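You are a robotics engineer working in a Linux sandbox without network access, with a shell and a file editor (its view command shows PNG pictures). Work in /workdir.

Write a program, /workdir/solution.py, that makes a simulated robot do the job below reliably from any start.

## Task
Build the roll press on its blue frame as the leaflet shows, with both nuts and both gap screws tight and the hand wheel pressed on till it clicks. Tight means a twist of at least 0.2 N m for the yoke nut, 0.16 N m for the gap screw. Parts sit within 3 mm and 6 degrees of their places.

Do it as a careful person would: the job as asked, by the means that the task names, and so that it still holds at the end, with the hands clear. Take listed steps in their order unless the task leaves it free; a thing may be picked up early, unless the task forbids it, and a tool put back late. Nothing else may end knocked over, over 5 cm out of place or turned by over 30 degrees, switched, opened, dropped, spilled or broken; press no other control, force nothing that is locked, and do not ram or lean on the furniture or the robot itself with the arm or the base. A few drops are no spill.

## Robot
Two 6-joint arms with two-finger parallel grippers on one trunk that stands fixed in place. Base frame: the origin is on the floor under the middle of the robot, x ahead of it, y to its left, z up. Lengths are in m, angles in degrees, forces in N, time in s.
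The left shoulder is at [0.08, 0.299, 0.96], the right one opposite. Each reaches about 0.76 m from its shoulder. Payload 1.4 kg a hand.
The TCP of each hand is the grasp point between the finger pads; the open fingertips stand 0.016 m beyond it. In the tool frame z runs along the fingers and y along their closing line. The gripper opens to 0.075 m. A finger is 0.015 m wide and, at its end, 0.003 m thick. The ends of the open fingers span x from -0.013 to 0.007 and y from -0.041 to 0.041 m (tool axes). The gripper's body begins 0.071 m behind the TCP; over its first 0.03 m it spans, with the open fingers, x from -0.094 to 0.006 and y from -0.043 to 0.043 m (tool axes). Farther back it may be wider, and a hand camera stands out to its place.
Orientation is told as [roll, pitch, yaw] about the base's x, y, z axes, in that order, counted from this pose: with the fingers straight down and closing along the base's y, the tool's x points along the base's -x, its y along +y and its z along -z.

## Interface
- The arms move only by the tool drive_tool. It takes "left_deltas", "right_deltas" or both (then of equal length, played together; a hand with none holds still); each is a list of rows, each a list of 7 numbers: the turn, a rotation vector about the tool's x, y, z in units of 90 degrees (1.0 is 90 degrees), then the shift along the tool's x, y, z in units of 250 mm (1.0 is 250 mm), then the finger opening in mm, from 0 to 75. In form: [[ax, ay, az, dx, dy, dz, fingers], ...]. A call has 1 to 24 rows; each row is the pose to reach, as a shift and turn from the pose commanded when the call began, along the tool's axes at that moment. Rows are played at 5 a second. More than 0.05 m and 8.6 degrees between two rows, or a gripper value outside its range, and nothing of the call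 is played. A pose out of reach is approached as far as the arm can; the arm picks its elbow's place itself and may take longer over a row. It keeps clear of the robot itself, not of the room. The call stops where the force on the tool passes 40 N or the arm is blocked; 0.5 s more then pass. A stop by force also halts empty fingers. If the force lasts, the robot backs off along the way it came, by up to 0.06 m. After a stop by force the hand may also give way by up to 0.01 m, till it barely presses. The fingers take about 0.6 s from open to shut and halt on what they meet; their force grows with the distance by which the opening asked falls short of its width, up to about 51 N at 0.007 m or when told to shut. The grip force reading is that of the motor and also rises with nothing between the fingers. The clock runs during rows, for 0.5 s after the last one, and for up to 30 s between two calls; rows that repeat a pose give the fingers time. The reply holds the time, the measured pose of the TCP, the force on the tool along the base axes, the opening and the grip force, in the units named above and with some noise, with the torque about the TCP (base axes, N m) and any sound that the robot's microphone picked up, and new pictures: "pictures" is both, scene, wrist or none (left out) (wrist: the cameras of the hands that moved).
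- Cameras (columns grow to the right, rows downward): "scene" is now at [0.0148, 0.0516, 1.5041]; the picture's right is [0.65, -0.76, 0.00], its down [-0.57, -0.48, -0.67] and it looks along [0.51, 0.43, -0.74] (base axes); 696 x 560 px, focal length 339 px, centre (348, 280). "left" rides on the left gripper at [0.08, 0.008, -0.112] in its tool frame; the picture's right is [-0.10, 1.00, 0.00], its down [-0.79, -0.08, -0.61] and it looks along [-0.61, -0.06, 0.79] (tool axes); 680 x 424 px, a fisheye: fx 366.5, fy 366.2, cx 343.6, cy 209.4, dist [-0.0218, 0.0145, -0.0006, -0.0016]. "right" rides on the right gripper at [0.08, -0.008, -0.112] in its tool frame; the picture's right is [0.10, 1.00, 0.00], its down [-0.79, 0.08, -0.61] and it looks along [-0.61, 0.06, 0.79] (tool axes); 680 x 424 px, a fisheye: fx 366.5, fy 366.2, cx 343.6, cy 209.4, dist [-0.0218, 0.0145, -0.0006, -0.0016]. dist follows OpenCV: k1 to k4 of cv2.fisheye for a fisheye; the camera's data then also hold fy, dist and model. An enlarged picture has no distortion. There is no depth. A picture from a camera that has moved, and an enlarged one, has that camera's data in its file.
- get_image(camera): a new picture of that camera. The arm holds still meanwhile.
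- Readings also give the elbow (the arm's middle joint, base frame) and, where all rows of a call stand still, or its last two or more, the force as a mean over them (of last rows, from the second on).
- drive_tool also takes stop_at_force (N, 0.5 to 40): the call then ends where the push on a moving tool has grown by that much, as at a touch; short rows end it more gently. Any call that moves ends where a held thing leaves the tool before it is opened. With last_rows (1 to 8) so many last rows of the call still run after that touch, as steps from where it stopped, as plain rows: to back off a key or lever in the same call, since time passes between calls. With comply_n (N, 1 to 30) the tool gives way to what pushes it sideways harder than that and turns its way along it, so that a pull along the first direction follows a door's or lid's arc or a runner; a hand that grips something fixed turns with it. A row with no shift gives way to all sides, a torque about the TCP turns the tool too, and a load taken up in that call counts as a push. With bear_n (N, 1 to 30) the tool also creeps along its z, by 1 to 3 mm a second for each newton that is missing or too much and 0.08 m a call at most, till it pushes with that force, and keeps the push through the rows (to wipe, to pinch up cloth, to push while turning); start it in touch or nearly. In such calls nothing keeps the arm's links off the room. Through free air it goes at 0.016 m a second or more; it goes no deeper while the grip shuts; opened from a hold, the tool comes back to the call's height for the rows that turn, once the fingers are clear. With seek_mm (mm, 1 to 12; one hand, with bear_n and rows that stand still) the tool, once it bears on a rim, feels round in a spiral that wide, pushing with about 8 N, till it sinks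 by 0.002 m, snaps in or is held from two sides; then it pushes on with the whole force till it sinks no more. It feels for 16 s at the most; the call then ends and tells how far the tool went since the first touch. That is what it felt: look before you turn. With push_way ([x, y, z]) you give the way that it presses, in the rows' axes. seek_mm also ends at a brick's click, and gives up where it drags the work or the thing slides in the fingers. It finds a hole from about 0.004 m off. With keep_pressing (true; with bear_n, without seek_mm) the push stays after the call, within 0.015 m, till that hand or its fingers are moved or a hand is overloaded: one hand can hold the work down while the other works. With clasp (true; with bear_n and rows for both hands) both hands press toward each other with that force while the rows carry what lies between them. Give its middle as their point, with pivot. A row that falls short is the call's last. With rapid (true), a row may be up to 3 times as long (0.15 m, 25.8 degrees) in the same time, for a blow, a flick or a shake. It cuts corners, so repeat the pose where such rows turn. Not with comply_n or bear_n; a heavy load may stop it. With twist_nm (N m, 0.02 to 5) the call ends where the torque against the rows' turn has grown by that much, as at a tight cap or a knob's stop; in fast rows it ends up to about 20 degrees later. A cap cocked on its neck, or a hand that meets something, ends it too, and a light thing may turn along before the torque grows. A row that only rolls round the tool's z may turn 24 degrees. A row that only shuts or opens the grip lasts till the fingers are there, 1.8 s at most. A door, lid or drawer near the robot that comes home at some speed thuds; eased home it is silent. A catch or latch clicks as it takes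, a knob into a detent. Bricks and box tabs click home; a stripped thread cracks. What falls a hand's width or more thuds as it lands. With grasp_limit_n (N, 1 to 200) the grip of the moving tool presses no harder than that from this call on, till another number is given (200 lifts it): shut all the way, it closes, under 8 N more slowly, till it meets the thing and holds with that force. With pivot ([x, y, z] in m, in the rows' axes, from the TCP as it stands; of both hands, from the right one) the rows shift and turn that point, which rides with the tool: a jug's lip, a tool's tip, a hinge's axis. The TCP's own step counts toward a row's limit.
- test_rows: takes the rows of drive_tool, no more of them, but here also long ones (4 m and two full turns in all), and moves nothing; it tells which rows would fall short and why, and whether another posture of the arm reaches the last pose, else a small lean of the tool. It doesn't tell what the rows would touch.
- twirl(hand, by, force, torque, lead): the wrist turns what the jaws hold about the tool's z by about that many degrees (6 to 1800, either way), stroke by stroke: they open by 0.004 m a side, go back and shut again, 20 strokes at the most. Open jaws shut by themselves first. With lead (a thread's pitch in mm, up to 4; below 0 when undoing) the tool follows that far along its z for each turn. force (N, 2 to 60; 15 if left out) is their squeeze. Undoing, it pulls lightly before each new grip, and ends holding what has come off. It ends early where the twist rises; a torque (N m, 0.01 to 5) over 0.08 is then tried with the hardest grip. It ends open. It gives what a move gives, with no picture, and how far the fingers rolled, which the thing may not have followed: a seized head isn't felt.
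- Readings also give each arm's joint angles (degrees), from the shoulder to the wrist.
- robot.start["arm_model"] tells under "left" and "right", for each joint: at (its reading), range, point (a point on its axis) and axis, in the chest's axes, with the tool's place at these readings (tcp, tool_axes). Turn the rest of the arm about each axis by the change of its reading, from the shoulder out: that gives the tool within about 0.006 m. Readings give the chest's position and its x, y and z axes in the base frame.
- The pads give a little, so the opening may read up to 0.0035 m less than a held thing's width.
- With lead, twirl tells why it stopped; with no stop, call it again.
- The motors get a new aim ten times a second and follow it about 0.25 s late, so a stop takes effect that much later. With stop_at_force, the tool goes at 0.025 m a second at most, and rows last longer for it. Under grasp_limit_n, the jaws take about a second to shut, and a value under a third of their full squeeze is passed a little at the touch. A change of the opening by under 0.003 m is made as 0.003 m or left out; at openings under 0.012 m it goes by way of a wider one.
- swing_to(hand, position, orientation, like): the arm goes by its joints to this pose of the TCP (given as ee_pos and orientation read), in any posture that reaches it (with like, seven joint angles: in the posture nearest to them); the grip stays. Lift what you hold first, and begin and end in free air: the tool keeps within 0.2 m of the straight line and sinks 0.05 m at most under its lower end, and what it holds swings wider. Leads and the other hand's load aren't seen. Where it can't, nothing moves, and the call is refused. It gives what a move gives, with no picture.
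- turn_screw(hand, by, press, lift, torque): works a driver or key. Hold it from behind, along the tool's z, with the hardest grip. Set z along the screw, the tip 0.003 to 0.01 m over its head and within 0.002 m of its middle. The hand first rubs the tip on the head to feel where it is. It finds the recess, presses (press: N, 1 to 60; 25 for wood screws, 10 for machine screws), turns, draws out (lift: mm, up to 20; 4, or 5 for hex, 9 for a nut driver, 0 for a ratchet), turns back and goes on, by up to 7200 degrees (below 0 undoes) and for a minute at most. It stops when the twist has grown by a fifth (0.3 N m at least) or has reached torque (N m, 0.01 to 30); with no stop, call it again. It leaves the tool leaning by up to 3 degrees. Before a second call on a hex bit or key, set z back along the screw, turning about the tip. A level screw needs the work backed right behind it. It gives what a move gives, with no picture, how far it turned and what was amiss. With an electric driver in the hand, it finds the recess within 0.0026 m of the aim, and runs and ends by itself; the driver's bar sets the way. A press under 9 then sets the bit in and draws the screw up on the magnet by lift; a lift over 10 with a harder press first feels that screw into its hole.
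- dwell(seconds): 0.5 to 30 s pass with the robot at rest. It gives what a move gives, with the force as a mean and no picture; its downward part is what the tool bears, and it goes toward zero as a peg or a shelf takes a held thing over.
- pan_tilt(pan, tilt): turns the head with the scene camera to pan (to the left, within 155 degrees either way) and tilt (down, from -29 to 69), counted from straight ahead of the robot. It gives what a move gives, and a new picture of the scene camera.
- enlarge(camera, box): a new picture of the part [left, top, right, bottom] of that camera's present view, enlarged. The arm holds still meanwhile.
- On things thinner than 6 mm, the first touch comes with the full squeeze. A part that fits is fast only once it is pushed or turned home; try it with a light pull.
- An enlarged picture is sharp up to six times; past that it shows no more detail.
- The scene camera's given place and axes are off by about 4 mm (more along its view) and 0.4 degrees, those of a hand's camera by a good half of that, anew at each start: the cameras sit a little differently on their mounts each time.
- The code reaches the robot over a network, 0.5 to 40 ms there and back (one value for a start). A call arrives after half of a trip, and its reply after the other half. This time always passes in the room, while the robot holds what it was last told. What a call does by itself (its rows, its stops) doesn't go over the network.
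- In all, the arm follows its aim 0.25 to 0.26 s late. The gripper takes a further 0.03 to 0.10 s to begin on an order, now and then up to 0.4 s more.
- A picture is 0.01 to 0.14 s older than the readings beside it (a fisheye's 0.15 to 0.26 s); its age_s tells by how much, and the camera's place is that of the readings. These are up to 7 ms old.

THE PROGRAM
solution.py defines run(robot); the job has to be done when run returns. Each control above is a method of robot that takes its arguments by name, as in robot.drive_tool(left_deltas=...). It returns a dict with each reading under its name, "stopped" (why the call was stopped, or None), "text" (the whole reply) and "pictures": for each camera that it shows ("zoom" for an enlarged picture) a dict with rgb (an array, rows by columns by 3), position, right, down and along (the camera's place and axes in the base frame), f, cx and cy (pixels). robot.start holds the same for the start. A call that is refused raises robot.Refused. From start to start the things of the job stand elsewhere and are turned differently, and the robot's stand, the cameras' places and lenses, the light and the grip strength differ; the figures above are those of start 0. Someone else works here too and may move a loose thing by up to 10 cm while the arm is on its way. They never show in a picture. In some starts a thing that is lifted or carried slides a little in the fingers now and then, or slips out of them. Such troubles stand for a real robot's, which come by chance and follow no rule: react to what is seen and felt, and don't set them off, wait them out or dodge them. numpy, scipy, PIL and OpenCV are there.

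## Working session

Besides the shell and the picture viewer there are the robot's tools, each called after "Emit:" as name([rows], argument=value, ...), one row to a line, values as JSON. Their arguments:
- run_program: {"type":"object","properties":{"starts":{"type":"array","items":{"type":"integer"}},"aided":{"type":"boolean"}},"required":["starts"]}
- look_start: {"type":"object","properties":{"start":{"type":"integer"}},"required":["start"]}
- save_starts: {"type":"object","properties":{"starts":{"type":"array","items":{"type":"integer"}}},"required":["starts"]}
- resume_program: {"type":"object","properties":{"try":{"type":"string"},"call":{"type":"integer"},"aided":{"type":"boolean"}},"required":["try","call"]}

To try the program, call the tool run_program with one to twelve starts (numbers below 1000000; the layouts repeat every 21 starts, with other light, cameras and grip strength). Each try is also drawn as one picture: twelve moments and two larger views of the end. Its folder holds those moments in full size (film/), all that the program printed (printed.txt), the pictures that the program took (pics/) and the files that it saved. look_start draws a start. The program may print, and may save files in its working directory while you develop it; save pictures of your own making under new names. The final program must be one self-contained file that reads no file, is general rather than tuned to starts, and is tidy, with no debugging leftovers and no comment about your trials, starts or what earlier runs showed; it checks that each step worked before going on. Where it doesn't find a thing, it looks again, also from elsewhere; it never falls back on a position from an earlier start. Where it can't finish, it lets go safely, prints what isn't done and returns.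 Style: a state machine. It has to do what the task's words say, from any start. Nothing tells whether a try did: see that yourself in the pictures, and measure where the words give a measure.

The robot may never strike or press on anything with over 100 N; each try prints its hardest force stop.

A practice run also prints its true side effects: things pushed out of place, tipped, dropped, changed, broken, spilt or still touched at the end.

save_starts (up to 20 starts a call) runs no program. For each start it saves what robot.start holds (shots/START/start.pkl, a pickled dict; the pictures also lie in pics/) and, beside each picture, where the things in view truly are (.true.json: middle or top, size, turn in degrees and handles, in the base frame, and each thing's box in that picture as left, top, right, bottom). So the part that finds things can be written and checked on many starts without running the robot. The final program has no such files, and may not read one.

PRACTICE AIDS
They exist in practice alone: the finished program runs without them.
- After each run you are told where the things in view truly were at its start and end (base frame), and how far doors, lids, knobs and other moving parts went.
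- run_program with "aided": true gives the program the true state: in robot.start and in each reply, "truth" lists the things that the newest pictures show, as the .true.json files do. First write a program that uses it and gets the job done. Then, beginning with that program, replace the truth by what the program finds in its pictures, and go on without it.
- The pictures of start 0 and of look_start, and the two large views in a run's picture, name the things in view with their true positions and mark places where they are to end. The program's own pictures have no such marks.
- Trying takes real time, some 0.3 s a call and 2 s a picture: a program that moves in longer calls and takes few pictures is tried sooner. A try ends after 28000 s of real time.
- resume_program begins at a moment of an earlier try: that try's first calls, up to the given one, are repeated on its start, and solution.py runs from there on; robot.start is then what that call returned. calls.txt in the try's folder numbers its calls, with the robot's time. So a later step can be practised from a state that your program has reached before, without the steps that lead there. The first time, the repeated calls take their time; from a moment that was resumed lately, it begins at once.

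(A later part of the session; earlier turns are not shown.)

```bash
cd /workdir; cat src/d_vision.py src/e_arm.py
```

```text
# ---------------------------------------------------------------- pictures

class View:
    """A picture with its camera; `T` is the camera's pose in whatever frame the caller works in."""

    def __init__(self, picture, T=None):
        self.rgb = np.ascontiguousarray(picture["rgb"])
        axes = np.array([picture[k] for k in ("right", "down", "along")], float).T
        self.told = pose(picture["position"], Rotation.from_matrix(axes).as_matrix())
        self.T = self.told if T is None else T
        self.f = np.array([picture["f"], picture.get("fy", picture["f"])], float)
        self.centre = np.array([picture["cx"], picture["cy"]], float) - 0.5
        self.dist = picture.get("dist")
        self.extent = np.array(self.rgb.shape[1::-1])
        self.cache = {}

    def at(self, T):
        other = View.__new__(View)
        other.__dict__.update(self.__dict__, T=T)
        return other

    def project(self, P):
        C = apply(inv(self.T), P)
        if self.dist is None:
            return C[..., :2] / np.maximum(C[..., 2:], 1e-3) * self.f + self.centre
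        r = np.maximum(np.linalg.norm(C[..., :2], axis=-1, keepdims=True), 1e-9)
        a = np.arctan2(r, C[..., 2:])
        bent = a * np.polyval(np.r_[np.asarray(self.dist)[::-1], 1], np.minimum(a, 1.4) ** 2)
        return C[..., :2] / r * bent * self.f + self.centre

    def rays(self, uv):
        xy = (np.asarray(uv, float) - self.centre) / self.f
        if self.dist is None:
            return unit(np.concatenate([xy, np.ones_like(xy[..., :1])], -1)) @ self.T[:3, :3].T
        bent = np.maximum(np.linalg.norm(xy, axis=-1, keepdims=True), 1e-9)
        a = bent
        for _ in range(5):
            a = bent / np.polyval(np.r_[np.asarray(self.dist)[::-1], 1], a ** 2)
        return np.concatenate([xy / bent * np.sin(a), np.cos(a)], -1) @ self.T[:3, :3].T

    def on_level(self, uv, z):
        d = self.rays(uv)
        return self.T[:3, 3] + d * (z - self.T[2, 3]) / np.minimum(d[..., 2:], -1e-3)

    def inside(self, uv, margin=0):
        return ((uv >= margin) & (uv <= self.extent - 1 - margin)).all(-1)

    def smooth(self, blur):
        if blur not in self.cache:
            self.cache[blur] = cv2.GaussianBlur(self.rgb.astype(np.float32), (0, 0), blur)
        return self.cache[blur]


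def sample(image, uv):
    flat = uv.reshape(len(uv), -1, 2).astype(np.float32)
    values = cv2.remap(image, flat, None, cv2.INTER_LINEAR, borderMode=cv2.BORDER_REPLICATE)
    return values.reshape(uv.shape[:-1] + image.shape[2:])


def ramp(x, low, high):
    return np.clip((x - low) / (high - low), 0, 1)


def likeness(rgb, colour):
    """How much each pixel looks like the named material, from 0 to 1."""
    r, g, b = np.moveaxis(rgb, -1, 0)
    total = r + g + b + 20
    if colour == "blue":
        return ramp((b - 0.65 * r - 0.35 * g) / total, 0.09, 0.17)
    if colour == "bronze":
        return ramp((r - b) / total, 0.09, 0.17) * ramp(g / (r + 5), 0.33, 0.43)
    if colour == "yellow":
        return ramp((g - b) / total, 0.13, 0.23) * ramp((r - g) / total, -0.04, 0.0)
    if colour == "red":
        return ramp((r - 1.7 * g) / total, 0.03, 0.13) * ramp((g - b) / total, 0.14, 0.09)
    if colour == "green":
        return ramp((g - 0.75 * r - 0.25 * b) / total, 0.05, 0.1) * ramp((g - b) / total, -0.01, 0.02)
    grey = ramp((np.maximum(np.maximum(r, g), b) - np.minimum(np.minimum(r, g), b)) / total, 0.16, 0.1)
    if colour == "grey":
        return grey
    if colour == "white":
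        return grey * ramp(total, 200, 300)
    if colour == "black":
        return grey * ramp(total, 300, 200)
    return np.ones_like(total)


MODEL_ERROR = 0.15 * MM  # how far the shapes may be from the real things


class Fit:
    """A fitted pose with its information matrix and the share of the outline that the pictures confirm."""

    def __init__(self, T, info, share=0.0, merit=0.0, count=0):
        self.T, self.info, self.share, self.merit, self.count = T, info, share, merit, count


def seen_edges(shape, T, view, blockers):
    """The shape's outline in a picture: points, pixels, outward normals, colours, contour flags."""
    eye = view.T[:3, 3]
    P, along, side, colour, contour, index = shape.outline(apply(inv(T), eye))
    world = apply(T, P)
    uv = view.project(world)
    tangent = view.project(apply(T, P + 1e-4 * along)) - uv
    across = view.project(apply(T, P + 1e-4 * side)) - uv
    keep = view.inside(uv, 4) & (np.linalg.norm(tangent, axis=1) > 0.25 * np.linalg.norm(across, axis=1))
    for other, place, grow in blockers:
        if keep.any():
            back = inv(place)
            keep[keep] = ~other.hides(apply(back, eye), apply(back, world[keep]), grow)
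    normal = unit(tangent[:, ::-1] * [1, -1])
    normal *= np.sign((normal * across).sum(1))[:, None]
    return P[keep], uv[keep], normal[keep], colour[keep], contour[keep], index[keep]


def edge_strength(view, uv, normal, colour, contour, reach):
    """The strength of a fitting edge at steps along each normal, and those steps in pixels."""
    pitch = max(0.5, reach / 12)
    steps = np.arange(-np.ceil(reach / pitch) - 4, np.ceil(reach / pitch) + 5) * pitch
    lanes = np.array([-1.5, 0, 1.5])[:, None, None] * max(1, pitch) * (normal[:, ::-1] * [1, -1])[:, None, None, :]
    where = uv[:, None, None, :] + lanes + steps[:, None] * normal[:, None, None, :]
    profile = sample(view.smooth(0.7 if pitch < 1 else 1.5), where).mean(1)
    change = profile[:, 2:] - profile[:, :-2]
    grey = change.mean(-1, keepdims=True)
    level = profile[:, 1:-1].mean(-1) + 40
    strength = np.sqrt(3 * grey[..., 0] ** 2 + 4 * ((change - grey) ** 2).sum(-1)) / level / min(2 * pitch, 2.0)
    for c in np.unique(colour):
        rows = colour == c
        like = likeness(profile[rows], COLOURS[c])
        strength[rows, 3:-3] *= 0.1 + 0.9 * cv2.blur(like, (3, 1))[:, :-8]
    return strength[:, 3:-3], steps[4:-4]


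def nearest_edges(view, uv, normal, colour, contour, reach):
    """For each point the offset of the likeliest edge along its normal, and a weight for it."""
    strength, steps = edge_strength(view, uv, normal, colour, contour, reach)
    mid = strength[:, 1:-1]
    peak = (mid >= strength[:, :-2]) & (mid > strength[:, 2:])
    merit = np.sqrt(mid) * peak * np.exp(-0.5 * (steps[1:-1] / (0.6 * reach)) ** 2)
    k = merit.argmax(1)
    rows = np.arange(len(k))
    a, b, c = (strength[rows, k + i] for i in range(3))
    offset = steps[k + 1] + (steps[1] - steps[0]) * np.clip(0.5 * (a - c) / np.minimum(a - 2 * b + c, -1e-9), -0.5, 0.5)
    weight = ramp(b, 0.03, 0.16) * peak[rows, k] * np.where(contour, 1.0, 0.25)
    return offset, weight


def pixel_slopes(view, T, P, normal):
    """How the points move along their normals with a step of the pose."""
    uv = view.project(apply(T, P))
    J = np.stack([((view.project(apply(T, P + 1e-5 * e)) - uv) * normal).sum(1) * 1e5 for e in np.eye(3)], 1)
    return np.hstack([J, np.cross(P, J)])


def spread(shift_mm, turn_deg):
    """An information matrix from standard deviations."""
    return np.diag(np.r_[np.broadcast_to(shift_mm, 3) * MM, np.broadcast_to(turn_deg, 3) * DEG] ** -2.0)


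def fit_pose(shape, T0, info0, views, blockers=(), reach=8.0, start=None):
    """Lay the shape's outline on the edges in the views, with the prior pose T0; reach is in pixels."""
    T = T0 if start is None else start
    reaches = [r for r in (32, 20, 13, 8, 5) if r < 0.8 * reach]
    for r in [reach] + reaches + [3.0, 2.5]:
        found = []
        for view in views:
            P, uv, normal, colour, contour, _ = seen_edges(shape, T, view, blockers)
            if len(P):
                offset, weight = nearest_edges(view, uv, normal, colour, contour, r)
                rough = np.hypot(1, MODEL_ERROR * view.f[0] / np.linalg.norm(apply(T, P) - view.T[:3, 3], axis=1))
                found.append((pixel_slopes(view, T, P, normal), offset, weight, contour, rough))
        if not found:
            return Fit(T0, info0)
        J, offset, weight, contour, rough = (np.concatenate(x) for x in zip(*found))
        scale = np.maximum(0.6 * rough, r / 5)
        prior = pose_step(T0, T)
        d = np.zeros(6)
        for k in (2.5, 1.8, 1.3, 1.0, 1.0):
            w = weight / (1 + ((offset - J @ d) / (k * scale)) ** 2) ** 2 / (3 * scale) ** 2
            info = info0 + J.T @ (J * w[:, None])
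            d = np.linalg.solve(info, J.T @ (w * offset) - info0 @ prior)
        T = step_pose(T, d)
    agree = np.minimum(weight * np.where(contour, 1, 4) * 1.5, 1) / (1 + ((offset - J @ d) / rough) ** 4)
    share = agree[contour].sum() / (contour.sum() + 5)
    return Fit(T, info, share, agree.sum() / (len(agree) + 10), int(agree[contour].sum()))


def coarse_maps(view, pitch):
    """The picture shrunk by `pitch`: its colours, and the direction and strength of its edges."""
    if ("coarse", pitch) not in view.cache:
        small = cv2.resize(view.smooth(0.7), None, fx=1 / pitch, fy=1 / pitch, interpolation=cv2.INTER_AREA)
        level = cv2.blur(small.mean(-1), (3, 3))[..., None] + 40
        gx, gy = (cv2.Sobel(small, cv2.CV_32F, i, 1 - i) / level for i in (1, 0))
        doubled = cv2.GaussianBlur(np.dstack([(gx * gx - gy * gy).sum(-1), 2 * (gx * gy).sum(-1)]), (0, 0), 0.7)
        doubled /= np.linalg.norm(doubled, axis=-1, keepdims=True) + 0.15
        colours = np.dstack([likeness(small, colour) for colour in COLOURS])
        view.cache["coarse", pitch] = colours, doubled
    return view.cache["coarse", pitch]


def best_slide(view, things, blockers, reach, pitch, points=90):
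    """The shift of the picture, in pixels, that lays the outlines of (shape, pose) best on its edges."""
    found = [seen_edges(shape, T, view, blockers) for shape, T in things]
    uv, normal, colour, contour = (np.concatenate([f[i] for f in found]) for i in (1, 2, 3, 4))
    if contour.sum() < 12:
        return np.zeros(2), 0.0
    pick = np.flatnonzero(contour)
    pick = pick[np.linspace(0, len(pick) - 1, min(points, len(pick))).astype(int)]
    pitch = max(1.0, round(2 * pitch) / 2)
    uv, normal, colour = (uv[pick] + 0.5) / pitch - 0.5, normal[pick], colour[pick, None]
    colours, doubled = coarse_maps(view, pitch)
    steps = np.arange(-int(reach / pitch), int(reach / pitch) + 1)
    grid = np.stack(np.meshgrid(steps, steps), -1).reshape(-1, 2)

    def cells(offset):
        at = np.rint(uv + offset * normal).astype(int)[:, None] + grid
        return np.clip(at[..., 1], 0, len(colours) - 1), np.clip(at[..., 0], 0, colours.shape[1] - 1)

    wanted = np.c_[normal[:, 0] ** 2 - normal[:, 1] ** 2, 2 * normal[:, 0] * normal[:, 1]]
    edge = np.maximum((doubled[cells(0)] * wanted[:, None]).sum(-1), 0)
    inner, outer = (colours[cells(offset) + (colour,)] for offset in (-1.5, 2))
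    merit = ((0.25 + 0.75 * inner) * edge * 0.7 + 0.3 * inner * (1 - outer)).mean(0)
    merit *= 1 - 0.05 * (grid ** 2).sum(1) / max(1, steps[-1] ** 2)
    return grid[merit.argmax()] * pitch, float(merit.max())


def slid(view, T, shift):
    """The pose T swung about the camera so that it appears shifted by so many pixels."""
    at = np.clip(view.project(T[:3, 3]), 0, view.extent)
    return turned(T, view.T[:3, 3], np.cross(view.rays(at), view.rays(at + shift)))


def search_pose(shape, T, info, view, blockers, search=0.0):
    """Fit a shape that may lie up to `search` metres beside the pose T, and nearer or farther as the prior allows."""
    ray = apply(T, shape.middle) - view.T[:3, 3]
    scale = view.f[0] / norm(ray)
    fits = [fit_pose(shape, T, info, [view], blockers, 2 * MM * scale)]
    if search > 0:
        along = T[:3, :3].T @ unit(ray)
        step = 1.2 * MM * norm(ray) / shape.size
        count = int(np.clip(2.5 * np.sqrt(along @ np.linalg.inv(info)[:3, :3] @ along) / step, 0, 2) + 0.5)
        pitch = max(search / 16, 0.5 * MM) * scale
        for depth in np.arange(-count, count + 1) * step:
            start = shifted(T, depth * unit(ray))
            start = slid(view, start, best_slide(view, [(shape, start)], blockers, search * scale, pitch)[0])
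            fits.append(fit_pose(shape, T, info, [view], blockers, max(3 * pitch, 0.05 * shape.size * scale), start))
    fit = max(fits, key=lambda f: f.merit - 0.004 * pose_step(T, f.T) @ info @ pose_step(T, f.T))
    replay(shape, T, info, view, blockers, search, fit)  # DEV
    return fit
# ---------------------------------------------------------------- arm geometry

SIDE = {"left": 1, "right": -1}
JOINT_RANGE = np.array([[-148, 173], [-88, 118], [2, 175], [-88, 88], [2, 178], [-118, 118]]) * DEG
UPPER_ARM, FOREARM, FOREARM_BEND = 0.264, float(np.hypot(0.245, 0.06)), float(np.arctan2(0.06, 0.245))
TOOL_LEVEL = np.array([[0, 0, 1.0], [0, 1, 0], [-1, 0, 0]])
TOOL_DOWN = np.diag([-1.0, 1, -1])


def shoulder(hand):
    return np.array([0.06, 0.3 * SIDE[hand], 0.96])


def links(hand, q):
    """The frames of the six joints and of the tool, and the joints' axes."""
    s = SIDE[hand]
    chain = [(shoulder(hand), -s * EZ, q[0]), ((0.02, 0, 0), EY, q[1]), ((0, 0, 0.264), EY, q[2] - np.pi / 2),
             ((0.245, 0, 0.06), EY, q[3]), ((0.074, 0, 0), s * EZ, q[4] - np.pi / 2), ((0, 0, 0), -s * EX, q[5])]
    T, frames, axes = np.eye(4), [], []
    for p, axis, angle in chain:
        T = T @ pose(p, rot(axis * angle))
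        frames.append(T)
        axes.append(T[:3, :3] @ axis)
    return frames + [T @ pose((0.1663, 0, -0.044), TOOL_LEVEL)], np.array(axes)


def forward(hand, q):
    return links(hand, q)[0][-1]


def jacobian(hand, q):
    frames, axes = links(hand, q)
    arms = frames[-1][:3, 3] - np.array([f[:3, 3] for f in frames[:-1]])
    return np.hstack([np.cross(axes, arms), axes]).T


def inverse(hand, T):
    """The joint angles for a tool pose, and the distance from shoulder to wrist that it takes."""
    s = SIDE[hand]
    wrist = apply(T, (-0.044, 0, -0.1663)) - shoulder(hand)
    swing = np.arctan2(wrist[1], wrist[0])
    M = rot(-swing * EZ) @ T[:3, :3] @ TOOL_LEVEL.T
    pitch = np.arctan2(-M[2, 0], M[0, 0])
    u, v = np.hypot(*wrist[:2]) - 0.02 - 0.074 * np.cos(pitch), wrist[2] + 0.074 * np.sin(pitch)
    span = float(np.hypot(u, v))
    inner = np.arccos(np.clip((UPPER_ARM ** 2 + FOREARM ** 2 - span ** 2) / (2 * UPPER_ARM * FOREARM), -1, 1))
    lift = np.arctan2(u, v) - np.arccos(np.clip((UPPER_ARM ** 2 + span ** 2 - FOREARM ** 2) / (2 * UPPER_ARM * span), -1, 1))
    elbow = np.pi - inner + FOREARM_BEND
    q = [-s * swing, lift, elbow, pitch - lift - elbow + np.pi / 2,
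         np.pi / 2 + s * np.arcsin(np.clip(M[1, 0], -1, 1)), -s * np.arctan2(-M[1, 2], M[1, 1])]
    return np.array(q), span


def tool_axes(tilt, bearing):
    """Fingers leaning by `tilt` from straight down toward the direction `bearing`, closing level."""
    return rot(bearing * EZ) @ rot(-tilt * EY) @ TOOL_DOWN


def read_pose(reply, hand):
    R = Rotation.from_euler("xyz", reply[hand + "_orientation"], degrees=True).as_matrix()
    return pose(reply[hand + "_ee_pos"], R @ TOOL_DOWN)


def told_orientation(T):
    return Rotation.from_matrix(T[:3, :3] @ TOOL_DOWN).as_euler("xyz", degrees=True).tolist()


def read_joints(reply, hand):
    """The motor angles, sharpened by the finer readings of the tool's and the elbow's place."""
    told = np.delete(reply[hand + "_joint angles"], 2) * DEG
    T, q = read_pose(reply, hand), told.copy()
    for _ in range(2):
        frames, axes = links(hand, q)
        elbow = np.zeros((3, 6))
        for j in range(2):
            elbow[:, j] = np.cross(axes[j], frames[2][:3, 3] - frames[j][:3, 3])
        J = jacobian(hand, q)
        A = np.vstack([J[:3] / (0.07 * MM), J[3:] / (0.04 * DEG), elbow / (0.4 * MM), np.eye(6) / (0.04 * DEG)])
        b = np.r_[(T[:3, 3] - frames[-1][:3, 3]) / (0.07 * MM), rotvec(T[:3, :3] @ frames[-1][:3, :3].T) / (0.04 * DEG),
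                  (reply[hand + "_elbow"] - frames[2][:3, 3]) / (0.4 * MM), (told - q) / (0.04 * DEG)]
        q = q + np.linalg.lstsq(A, b, rcond=None)[0]
    return q
```

```bash
cd /workdir; cat src/f_arm.py src/g_find.py
```

```text
# ---------------------------------------------------------------- moving an arm

class Trouble(Exception):
    """A step did not work."""


class Slipped(Trouble):
    """The held part has left the fingers."""


FRICTION = np.array([0.42, 0.34, 0.1, 0.85, 0.88, 0.9]) * DEG  # how far each joint trails its aim, unloaded
FRICTION_RISE = np.array([0.12, 0.117, 0.155, 0.33, 0.33, 0.33]) * DEG  # and how much farther for each N m
MASSES = [(1, (0, 0, 0.13), 1.47), (2, (0.12, 0, 0.054), 0.98), (3, (0.055, 0, 0), 0.47), (4, (0.03, 0, 0), 0.4),
          (5, (0.09, 0, -0.005), 0.75)]  # link, place on it, kg
STIFFNESS = np.array([80.0, 80, 80, 10, 10, 10])  # of the motors, N m per radian
RIGIDITY = np.array([800.0, 800, 800, 200, 100, 100])  # of the links, whose bending no reading shows
PLAY = 0.21 * DEG  # half of the first joint's backlash, which no reading shows either
SCATTER = np.array([0.2, 0.25, 0.2, 0.2, 0.15, 0.15]) * DEG  # of a joint's smallest moves
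STRAIGHTEST = FOREARM_BEND + 15 * DEG
JOINT = np.eye(6)

# What the pictures teach about an arm: where its base stands, the errors of its joint readings, the error
# of its camera's mount, a rest that changes with the posture, and where the first joint lies in its backlash.
BASE, OFFSETS, LENS, LOCAL, SLACK = slice(0, 3), slice(3, 9), slice(9, 15), slice(15, 21), 21
DOUBTS = np.r_[[10 * MM] * 3, np.array([2, 2.5, 2.5, 4, 3, 3]) * DEG, [2.5 * MM] * 3, [0.3 * DEG] * 3,
               [1.2 * MM] * 3, [0.2 * DEG] * 3, 0.15 * DEG]


class Arm:
    """One arm in the press frame's coordinates. It aims past each joint's friction, and learns its own errors."""

    def __init__(self, robot, hand):
        self.robot, self.hand, self.base = robot, hand, np.eye(4)
        self.lens = View(robot.start["pictures"][hand])
        self.mount = inv(read_pose(robot.start, hand)) @ self.lens.told
        self.state, self.doubt = np.zeros(len(DOUBTS)), np.diag(DOUBTS ** 2)
        self.q, self.sag = read_joints(robot.start, hand), np.zeros(6)
        self.aim, self.aim_known = forward(hand, self.q), False
        self.opening, self.weight, self.centre = 75 * MM, 0.0, np.zeros(3)
        self.trims = np.zeros((2, 6))  # what the friction differs by, for rising and for falling angles
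        self.note(robot.start)

    # ---- where it is

    def angles(self, state=None):
        return self.q + self.sag + (self.state if state is None else state)[SLACK] * JOINT[0]

    def tool(self, q=None, state=None):
        q, x = self.angles(state) if q is None else q, self.state if state is None else state
        return shifted(step_pose(self.base @ forward(self.hand, q + x[OFFSETS]), x[LOCAL]), x[BASE])

    def eye(self, state=None):
        """The camera's pose in tool axes."""
        return step_pose(self.mount, (self.state if state is None else state)[LENS])

    def camera(self, state=None):
        return self.tool(state=state) @ self.eye(state)

    def solve(self, T):
        """The joint angles for a tool pose, and how far they keep from their limits (below 0: out of reach)."""
        x = self.state
        q, span = inverse(self.hand, inv(self.base) @ step_pose(shifted(T, -x[BASE]), -x[LOCAL]))
        q = q - x[OFFSETS]
        room = min((q - JOINT_RANGE[:, 0]).min(), (JOINT_RANGE[:, 1] - q).min(), q[2] - STRAIGHTEST)
        return q, min(room, 100 * (UPPER_ARM + FOREARM - 1 * MM - span))

    def slopes(self, q, point=None):
        """How a point of the tool and the tool's axes move with the joints, in the frame's axes."""
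        J = np.kron(np.eye(2), self.base[:3, :3]) @ jacobian(self.hand, q + self.state[OFFSETS])
        if point is not None:
            J[:3] -= skew(point - self.tool(q)[:3, 3]) @ J[3:]
        return J

    def effort(self, q, push=0.0):
        """The joints' torques for the load in the hand and for a push (force and torque) of the tool."""
        lift = self.weight * EZ
        return self.slopes(q).T @ (np.r_[lift, np.cross(self.tool(q)[:3, :3] @ self.centre, lift)] + push)

    def friction(self, q, push=0.0):
        frames, axes = links(self.hand, q + self.state[OFFSETS])
        torques = self.effort(q, push)
        for link, place, mass in MASSES:
            for j in range(link + 1):
                torques[j] += np.cross(apply(frames[link], place) - frames[j][:3, 3], 9.81 * mass * EZ) @ axes[j]
        return FRICTION + FRICTION_RISE * np.abs(torques) + (self.trims[0] - self.trims[1]) / 2

    def note(self, reply, way=()):
        """Take in a reply; `way` lists the first joint's angles on the way there."""
        q = read_joints(reply, self.hand)
        turns = np.diff([self.q[0], *way, q[0]])
        keep = np.ones(len(DOUBTS))
        keep[LOCAL] = np.exp(-norm(q - self.q))
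        self.state = self.state * keep
        for turn in turns:
            slack = self.state[SLACK]
            self.state[SLACK] = np.clip(slack - turn, min(slack, -PLAY), max(slack, PLAY))
        if np.abs(turns[-3:]).max() > 1.5 * DEG:
            self.state[SLACK] *= 0.3
        keep[SLACK] = np.exp(-(np.abs(turns).sum() / (0.8 * DEG)) ** 2)
        self.doubt = self.doubt * np.outer(keep, keep) + np.diag((1 - keep ** 2) * DOUBTS ** 2)
        self.q, self.sag, self.width = q, -self.effort(q) / RIGIDITY, reply[self.hand + "_grip_width"]
        self.force = self.base[:3, :3] @ reply.get(self.hand + "_mean force", reply[self.hand + "_ft_force"])
        self.torque = self.base[:3, :3] @ reply[self.hand + "_ft_torque"]
        self.stopped = reply.get("stopped")
        if self.stopped:
            self.aim, self.aim_known = forward(self.hand, q), False
            if "left the tool" in self.stopped:
                raise Slipped

    # ---- moving

    def swing(self, q):
        """Go by the robot's own path; afterwards its aim is known again."""
        T = forward(self.hand, q)
        reply = self.robot.swing_to(hand=self.hand, position=T[:3, 3].tolist(), orientation=told_orientation(T))
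        self.aim, self.aim_known = T, True
        self.note(reply)

    def send(self, aims, way=(), openings=None, **options):
        """Play aims for the motors, one a row; rows are added where they lie too far apart."""
        longest = np.array([48 * MM, 8.3 * DEG]) * (3 if options.get("rapid") else 1)
        last, rows = self.aim, []
        for q, opening in zip(aims, openings or [self.opening] * len(aims)):
            step = pose_step(last, forward(self.hand, q))
            n = int(max(np.linalg.norm(step.reshape(2, 3), axis=1) / longest)) + 1
            rows += [(step_pose(last, step * (i + 1) / n), opening) for i in range(n)]
            last = rows[-1][0]
        for chunk in np.array_split(range(len(rows)), (len(rows) + 23) // 24):
            steps = [(pose_step(self.aim, rows[i][0]), rows[i][1]) for i in chunk]
            deltas = [np.r_[step[3:] / (90 * DEG), step[:3] / 0.25, opening / MM].tolist() for step, opening in steps]
            self.aim, self.opening = rows[chunk[-1]]
            self.note(self.robot.drive_tool(**{self.hand + "_deltas": deltas}, **options), way)
            way = ()
            if self.stopped:
                break

    def resting(self, q):
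        """The aim under which the joints stay at these angles. Friction bears part of a heavy load."""
        effort = self.effort(q)
        borne = 0.5 * ramp(self.weight, 4, 6) * np.sign(effort) * self.friction(q) * (0, 1, 1, 1, 0, 0)
        return self.aiming(q, 0) - borne

    def aiming(self, q, way, push=0.0):
        """The aim under which the joints, each moving its way, come to these angles."""
        return q + self.effort(q) / RIGIDITY + self.effort(q, push) / STIFFNESS + self.trims.mean(0) + way * self.friction(q, push)

    def leading(self, route, push=0.0):
        """For the steps of a route: which way each joint goes, the motors' angles, and the aims that bring them there."""
        steps = np.diff(route, axis=0)
        ways = np.sign(steps) * (np.abs(steps) > 0.01 * DEG) * (np.ptp(route, axis=0) > 0.04 * DEG)
        for before, way in zip(ways, ways[1:]):
            way[way == 0] = before[way == 0]
        motors = route[1:] + np.where(ways[:, :1] == 0, -self.state[SLACK], ways[:, :1] * PLAY) * JOINT[0]
        return ways, motors, [self.aiming(q, way, push) for q, way in zip(motors, ways)]

    def follow(self, route, push=0.0, free=True, **options):
        """Lead the joints through these angles and leave them free of strain. A free move refines the trims."""
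        route = np.vstack([self.angles(), route])
        ways, motors, aims = self.leading(route, push)
        if len(aims) > 1:
            aims = [aims[0] - route[1] + route[0], *aims, aims[-1]]
        self.send([*aims, aims[-1], self.resting(motors[-1])], motors[:-1, 0], **options)
        trace("follow", self, route=route, ways=ways, push=push, trims=self.trims.copy())  # DEV
        if free and not self.stopped:
            stuck = np.abs(self.angles() - route[0]) < 0.04 * DEG
            short = np.clip(motors[-1] - self.q - self.sag, -0.5 * DEG, 0.5 * DEG)
            change = (0.5 * short + 0.05 * DEG * stuck * ways[-1]) * (1 if len(ways) == 1 else 0.5)
            self.trims = np.clip(self.trims + change * np.array([ways[-1] > 0, ways[-1] < 0]), -1.2 * DEG, 1.2 * DEG)

    def line(self, T, stride=12 * MM):
        """The joint angles along the straight way to a pose."""
        start = self.tool()
        step = pose_step(start, T)
        n = int(max(norm(step[:3]) / stride, norm(step[3:]) / (4 * DEG))) + 1
        return [self.solve(step_pose(start, step * (i + 1) / n))[0] for i in range(n)]

    def go(self, T, stride=12 * MM, **options):
        self.follow(self.line(T, stride), **options)

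    def miss(self, T, point):
        """The shift of a point that rides with the tool (given at the goal), and the turn, that are left to do."""
        D = T @ inv(self.tool())
        return np.r_[point - apply(inv(D), point), rotvec(D[:3, :3])]

    def settle(self, T, point, weights, tries=8):
        """Creep up on a pose until the weighted miss is under 1; tells the number of moves that it made.
        Each move scatters, so few joints take part."""
        for moves in range(tries + 1):
            error = weights @ self.miss(T, point)
            if norm(error) < 1 or moves == tries:
                trace("settled", self, miss=self.miss(T, point), size=norm(error), tries=moves)  # DEV
                return moves
            q = self.angles()
            J = weights @ self.slopes(q, point)
            choices = []
            for code in range(1, 64):
                part = (code >> np.arange(6)) % 2 > 0
                step = np.zeros(6)
                step[part] = np.linalg.lstsq(J[:, part], error, rcond=None)[0]
                scatter = (J[:, part] * (SCATTER + 0.1 * np.abs(step))[part]) ** 2
                choices.append((norm(error - J @ step) ** 2 + 0.15 * scatter.sum(), code, step))
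            self.follow([q + min(choices)[2]])

    def grip(self, opening, **options):
        self.opening = float(np.clip(opening, 0, 75 * MM))
        row = [0.0] * 6 + [self.opening / MM]
        self.note(self.robot.drive_tool(**{self.hand + "_deltas": [row] * 2}, **options))
        trace("grip", self)  # DEV

    # ---- looking

    def look(self, points=None, least=110):
        """A picture of the hand camera: all of it, or enlarged to the part that holds the points."""
        if points is None:
            picture = self.robot.get_image(camera=self.hand)["pictures"][self.hand]
        else:
            extent = self.lens.extent
            uv = np.clip(self.lens.at(self.camera()).project(points), 0, extent)
            half = np.clip(np.ptp(uv, axis=0).max(), least, extent[1] - 4) / 2
            middle = np.clip((uv.min(0) + uv.max(0)) / 2, half, extent - half)
            box = np.r_[middle - half, middle + half].astype(int).tolist()
            picture = self.robot.enlarge(camera=self.hand, box=box)["pictures"]["zoom"]
        return View(picture, self.camera())

    def locate(self, view, shape, T, doubt, blockers, search=0.0, least=0.3):
        """Fit a thing that stands near the pose T; a good fit also improves the arm's calibration."""
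        def apparent(state):
            return view.T @ inv(self.camera(state)) @ T

        def slopes(state):
            at = apparent(state)
            return np.array([pose_step(at, apparent(state + 1e-6 * e)) for e in np.eye(len(state))]).T * 1e6

        H = slopes(self.state)
        prior = np.linalg.inv(H @ self.doubt @ H.T + doubt)
        fit = search_pose(shape, T, prior, view, blockers, search)
        if fit.share < least:
            return fit
        noise = doubt + np.linalg.inv(fit.info - prior + spread(100, 100)) + np.linalg.inv(spread(0.15, 0.03))
        state = self.state
        for _ in range(3):
            H = slopes(state)
            surprise = np.linalg.solve(H @ self.doubt @ H.T + noise, pose_step(apparent(state), fit.T) + H @ (state - self.state))
            state = self.state + self.doubt @ H.T @ surprise
        trace("locate", self, share=fit.share, step=pose_step(T, fit.T), chi=surprise @ (H @ self.doubt @ H.T + noise) @ surprise)  # DEV
        self.doubt = self.doubt - self.doubt @ H.T @ np.linalg.solve(H @ self.doubt @ H.T + noise, H @ self.doubt)
        self.state = state
        fit.T = self.camera() @ inv(view.T) @ fit.T
        view.T = self.camera()
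        return fit
# ---------------------------------------------------------------- finding things on the bench

class Look:
    """How a part is recognised: the colour, place and size of its most striking patch, and how it lies."""

    def __init__(self, colour, patch, size, height, yaws, spins=(0,), sure=0.5):
        self.colour, self.patch, self.size, self.height = colour, np.array(patch) * MM, size * MM, height * MM
        self.yaws, self.spins, self.sure = np.array(yaws) * DEG, np.array(spins) * DEG, sure


HALF_TURN = range(-90, 90, 15)
LOOKS = {"lower half": Look("bronze", (0, 0, 9), 30, 0, HALF_TURN),
         "upper half": Look("bronze", (0, 0, 9), 30, 0, HALF_TURN),
         "double": Look("bronze", (0, 0, 17), 30, 0, HALF_TURN),
         "nut": Look("bronze", (0, 0, 11), 30, 0, [0]),
         "yoke": Look("yellow", (0, 62, 6), 44, 0, range(0, 360, 5)),
         "screw": Look("red", (0, 0, 46), 28, 4, range(0, 30, 6)),
         "table": Look("white", (0, 0, 30), 44, 0, range(-90, 90, 10)),
         "wheel": Look("black", (0, 10, 0), 40, 36, range(0, 360, 10), (0, 6.4, 12.9, 19.3), 0.45),
         "lower roll": Look("black", (0, 85, 0), 22, 31, range(0, 360, 3), sure=0.35),
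         "upper roll": Look("black", (0, 85, 0), 22, 31, range(0, 360, 3), sure=0.35)}
BENCH_AREA = np.array([[-0.27, -0.55], [0.28, 0.48]])  # where parts are sought, in the frame's axes
BENCH_HEIGHT = 0.74  # of a usual workbench; the fit of the frame tells the true one


def scale_at(view, point):
    """Pixels per metre at a point."""
    return view.f[0] / norm(point - view.T[:3, 3])


def hidden(view, point, blockers):
    return any(shape.hides(apply(inv(T), view.T[:3, 3]), apply(inv(T), [point]), grow)[0] for shape, T, grow in blockers)


def footing(T):
    """The level pose on the bench under T, turned as its y axis is."""
    return pose((T[0, 3], T[1, 3], 0), rot(np.arctan2(-T[0, 1], T[1, 1]) * EZ))


def patches(view, colour, size, height):
    """The places on the bench where a patch of this colour and size stands out in the picture."""
    cell = 2 * MM
    axes = [np.arange(BENCH_AREA[0, i], BENCH_AREA[1, i], cell) for i in range(2)]
    ground = np.stack(np.broadcast_arrays(axes[0][:, None], axes[1], height), -1)
    uv = view.project(ground)
    seen = view.inside(uv, 5)
    image = sample(view.smooth(1.5), uv)
    plain = likeness(image, "grey")
    if (seen & (plain > 0.5)).sum() < 200:
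        return []
    light = np.log(image.mean(-1) + 15)
    light -= np.median(light[seen & (plain > 0.5)])
    mask = {"white": plain * ramp(light, 0.12, 0.3), "black": plain * ramp(light, -0.45, -0.85)}.get(colour, likeness(image, colour))

    def blurred(values, width):
        return cv2.GaussianBlur(values.astype(np.float32), (0, 0), width / cell)

    inner = blurred(mask, 0.3 * size)
    around = [np.roll(inner, np.rint(0.8 * size / cell * p).astype(int), (0, 1)) for p in polygon(12, 1)]
    merit = inner - np.max([np.minimum(a, b) for a, b in zip(around[:6], around[6:])], 0)
    bench = blurred(plain * (np.abs(light + 0.08) < 0.28), 0.03)
    peaks = (inner == cv2.dilate(inner, np.ones((7, 7)))) & (merit > 0.2) & (bench > 0.22) & seen
    return ground[peaks]


def spill(view, shape, T, colour):
    """How much of the shape's colour lies right beside its silhouette."""
    outlines = [cv2.convexHull(view.project(apply(T, c)).astype(np.float32))[:, 0] for c in shape.corners]
    width = max(2, int(1.5 * MM * scale_at(view, T[:3, 3])))
    low = np.clip(np.vstack(outlines).min(0).astype(int) - 4 * width, 0, view.extent - 2)
    high = np.clip(np.vstack(outlines).max(0).astype(int) + 4 * width, low + 1, view.extent)
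    mask = np.zeros((high - low)[::-1], np.uint8)
    for outline in outlines:
        cv2.fillConvexPoly(mask, np.rint(outline - low).astype(np.int32), 1)
    away = cv2.distanceTransform(1 - mask, cv2.DIST_L2, 3)
    beside = view.smooth(0.7)[low[1]:high[1], low[0]:high[0]][(away > width) & (away <= 3 * width)]
    return float(likeness(beside, colour).mean()) if len(beside) else 0.0


def grooved(view, T, height):
    """Whether the top of a bearing shows the lights and shades of a groove."""
    top = np.stack(np.broadcast_arrays(np.linspace(-11, 11, 23), np.array([[-6], [0], [6]]), height), -1) * MM
    light = sample(view.smooth(0.7), view.project(apply(T, top))).mean((0, 2)) + 15
    return light.max() > 1.3 * light.min()


def match(view, kind, patch, blockers):
    """The best fit of one kind of part at a patch, or None."""
    shape, look = SHAPES[kind], LOOKS[kind]
    scale = scale_at(view, patch)
    centre = view.on_level(view.project(patch), look.height + look.patch[2])
    blockers = [b for b in blockers if norm((b[1][:3, 3] - centre)[:2]) < b[0].size + shape.size + 0.1]
    tries = []
    for yaw in look.yaws:
        T = pose(centre, rot(yaw * EZ)) @ pose(-look.patch)
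        shift, merit = best_slide(view, [(shape, T)], blockers, 0.4 * look.size * scale, 1.3 * MM * scale)
        tries.append((merit, shifted(T, view.on_level(view.project(centre) + shift, centre[2]) - centre)))
    tries.sort(key=lambda t: -t[0])
    fits = []
    for merit, T in tries[:2]:
        stand = [(STANDS[kind], footing(T), 0)] if kind in STANDS else []
        for spin in look.spins if merit > 0.25 else []:
            prior = spread((5, 5, 1), (0.5, 10 if len(look.spins) > 1 else 0.5, 10))
            fit = fit_pose(shape, T @ pose(R=rot(spin * EY)), prior, [view], blockers + stand, max(5, 3 * MM * scale))
            if look.colour == "bronze":
                fit.merit -= 1.5 * spill(view, shape, fit.T, look.colour)
            fits.append(fit)
    return max(fits, key=lambda fit: fit.merit, default=None)


def identify(view, kinds, patch, blockers):
    """Which of the kinds lies at a patch, with its fit; None if the picture shows none of them surely."""
    fits = [(kind, match(view, kind, patch, blockers)) for kind in kinds if kind != "upper roll"]
    kind, fit = max(fits, key=lambda f: f[1].merit if f[1] else 0)
    if fit is None or fit.merit < LOOKS[kind].sure:
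        return None
    if kind in ("lower half", "upper half"):
        kind = "lower half" if grooved(view, fit.T, HALF_HIGH) else "upper half"
    return kind, fit


def roll_kind(view, T, blockers):
    """Which of the two rolls lies at T: the upper one has the long end. None if that end is not in view."""
    tip = apply(T, (0, -SHAFT_END * MM, 0))
    if hidden(view, tip, blockers) or not view.inside(view.project(tip), 8):
        return None
    share = fit_pose(SHAFT, T, spread(1, 0.3), [view], blockers, 2 * MM * scale_at(view, tip)).share
    note("shaft", round(share, 2))  # DEV
    return "upper roll" if share > 0.3 else "lower roll"


def detect(views, kinds, blockers, near=None):
    """The parts of these kinds that the pictures show on the bench, as (kind, fit), the surest first."""
    found = []
    for colour, size in sorted({(LOOKS[k].colour, LOOKS[k].size) for k in kinds}, key=lambda g: -g[1]):
        rivals = [k for k in LOOKS if (LOOKS[k].colour, LOOKS[k].size) == (colour, size)]
        height = LOOKS[rivals[0]].height + LOOKS[rivals[0]].patch[2]
        seeds = [(view, p) for view in views for p in patches(view, colour, size, height)]
        seeds.sort(key=lambda s: np.abs(s[0].project(s[1]) / s[0].extent - 0.5).max())
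        tried = []
        for view, patch in seeds:
            known = blockers + [(SHAPES[k], fit.T, 2 * MM) for k, fit in found]
            if sum(norm(patch - p) < 0.3 * size for p in tried) > 1 or hidden(view, patch, known):
                continue
            if near is None or norm((patch - near[0])[:2]) < near[1]:
                tried.append(patch)
                found += filter(None, [identify(view, rivals, patch, blockers)])
    return sorted(found, key=lambda f: -f[1].merit)


def enlarged(robot, wide, points):
    """The part of the scene camera's picture that holds the points, posed as `wide` is; None if they are outside."""
    uv = wide.project(points)
    low, high = np.maximum(uv.min(0), 0), np.minimum(uv.max(0), wide.extent)
    if (high - low).min() < 30:
        return None
    view = View(robot.enlarge(camera="scene", box=np.r_[low, high].astype(int).tolist())["pictures"]["zoom"])
    return view.at(wide.T @ inv(wide.told) @ view.told)


def around(point, radius, heights=(0, 0.06)):
    """The corners of a box about a point."""
    radius = np.broadcast_to(radius, 2)
    return np.array([point + (i * radius[0], j * radius[1], z) for i in (-1, 1) for j in (-1, 1) for z in heights])


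def find_frame(robot, wide):
    """The blue frame's pose in the robot's base frame, with its front toward the robot; None if it is not in view."""
    mask = cv2.morphologyEx((likeness(wide.smooth(0.7), "blue") > 0.5).astype(np.uint8), cv2.MORPH_CLOSE, np.ones((3, 3)))
    _, _, stats, centres = cv2.connectedComponentsWithStats(mask)
    for blob in 1 + np.argsort(-stats[1:, cv2.CC_STAT_AREA]):
        spot = wide.on_level(centres[blob], BENCH_HEIGHT + 0.025) - 0.025 * EZ
        if norm(spot[:2]) > 1.1 or stats[blob, cv2.CC_STAT_AREA] / scale_at(wide, spot) ** 2 < 0.008:
            continue
        view = enlarged(robot, wide, around(spot, 0.14, (0, 0.1)))
        if view is None:
            continue
        scale, tries = scale_at(view, spot), []
        for yaw in np.arctan2(spot[1], spot[0]) + np.arange(-88, 90, 4) * DEG:
            T = pose(spot, rot(yaw * EZ))
            shift, merit = best_slide(view, [(FRAME, T)], [], 0.04 * scale, 2.5 * MM * scale)
            tries.append((merit, shifted(T, view.on_level(view.project(spot) + shift, spot[2]) - spot)))
        T = max(tries, key=lambda t: t[0])[1]
        fit = fit_pose(FRAME, T, spread(25, (0.4, 0.4, 4)), [view], [], 8 * MM * scale)
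        if fit.share > 0.5:
            return fit.T
    return None
```

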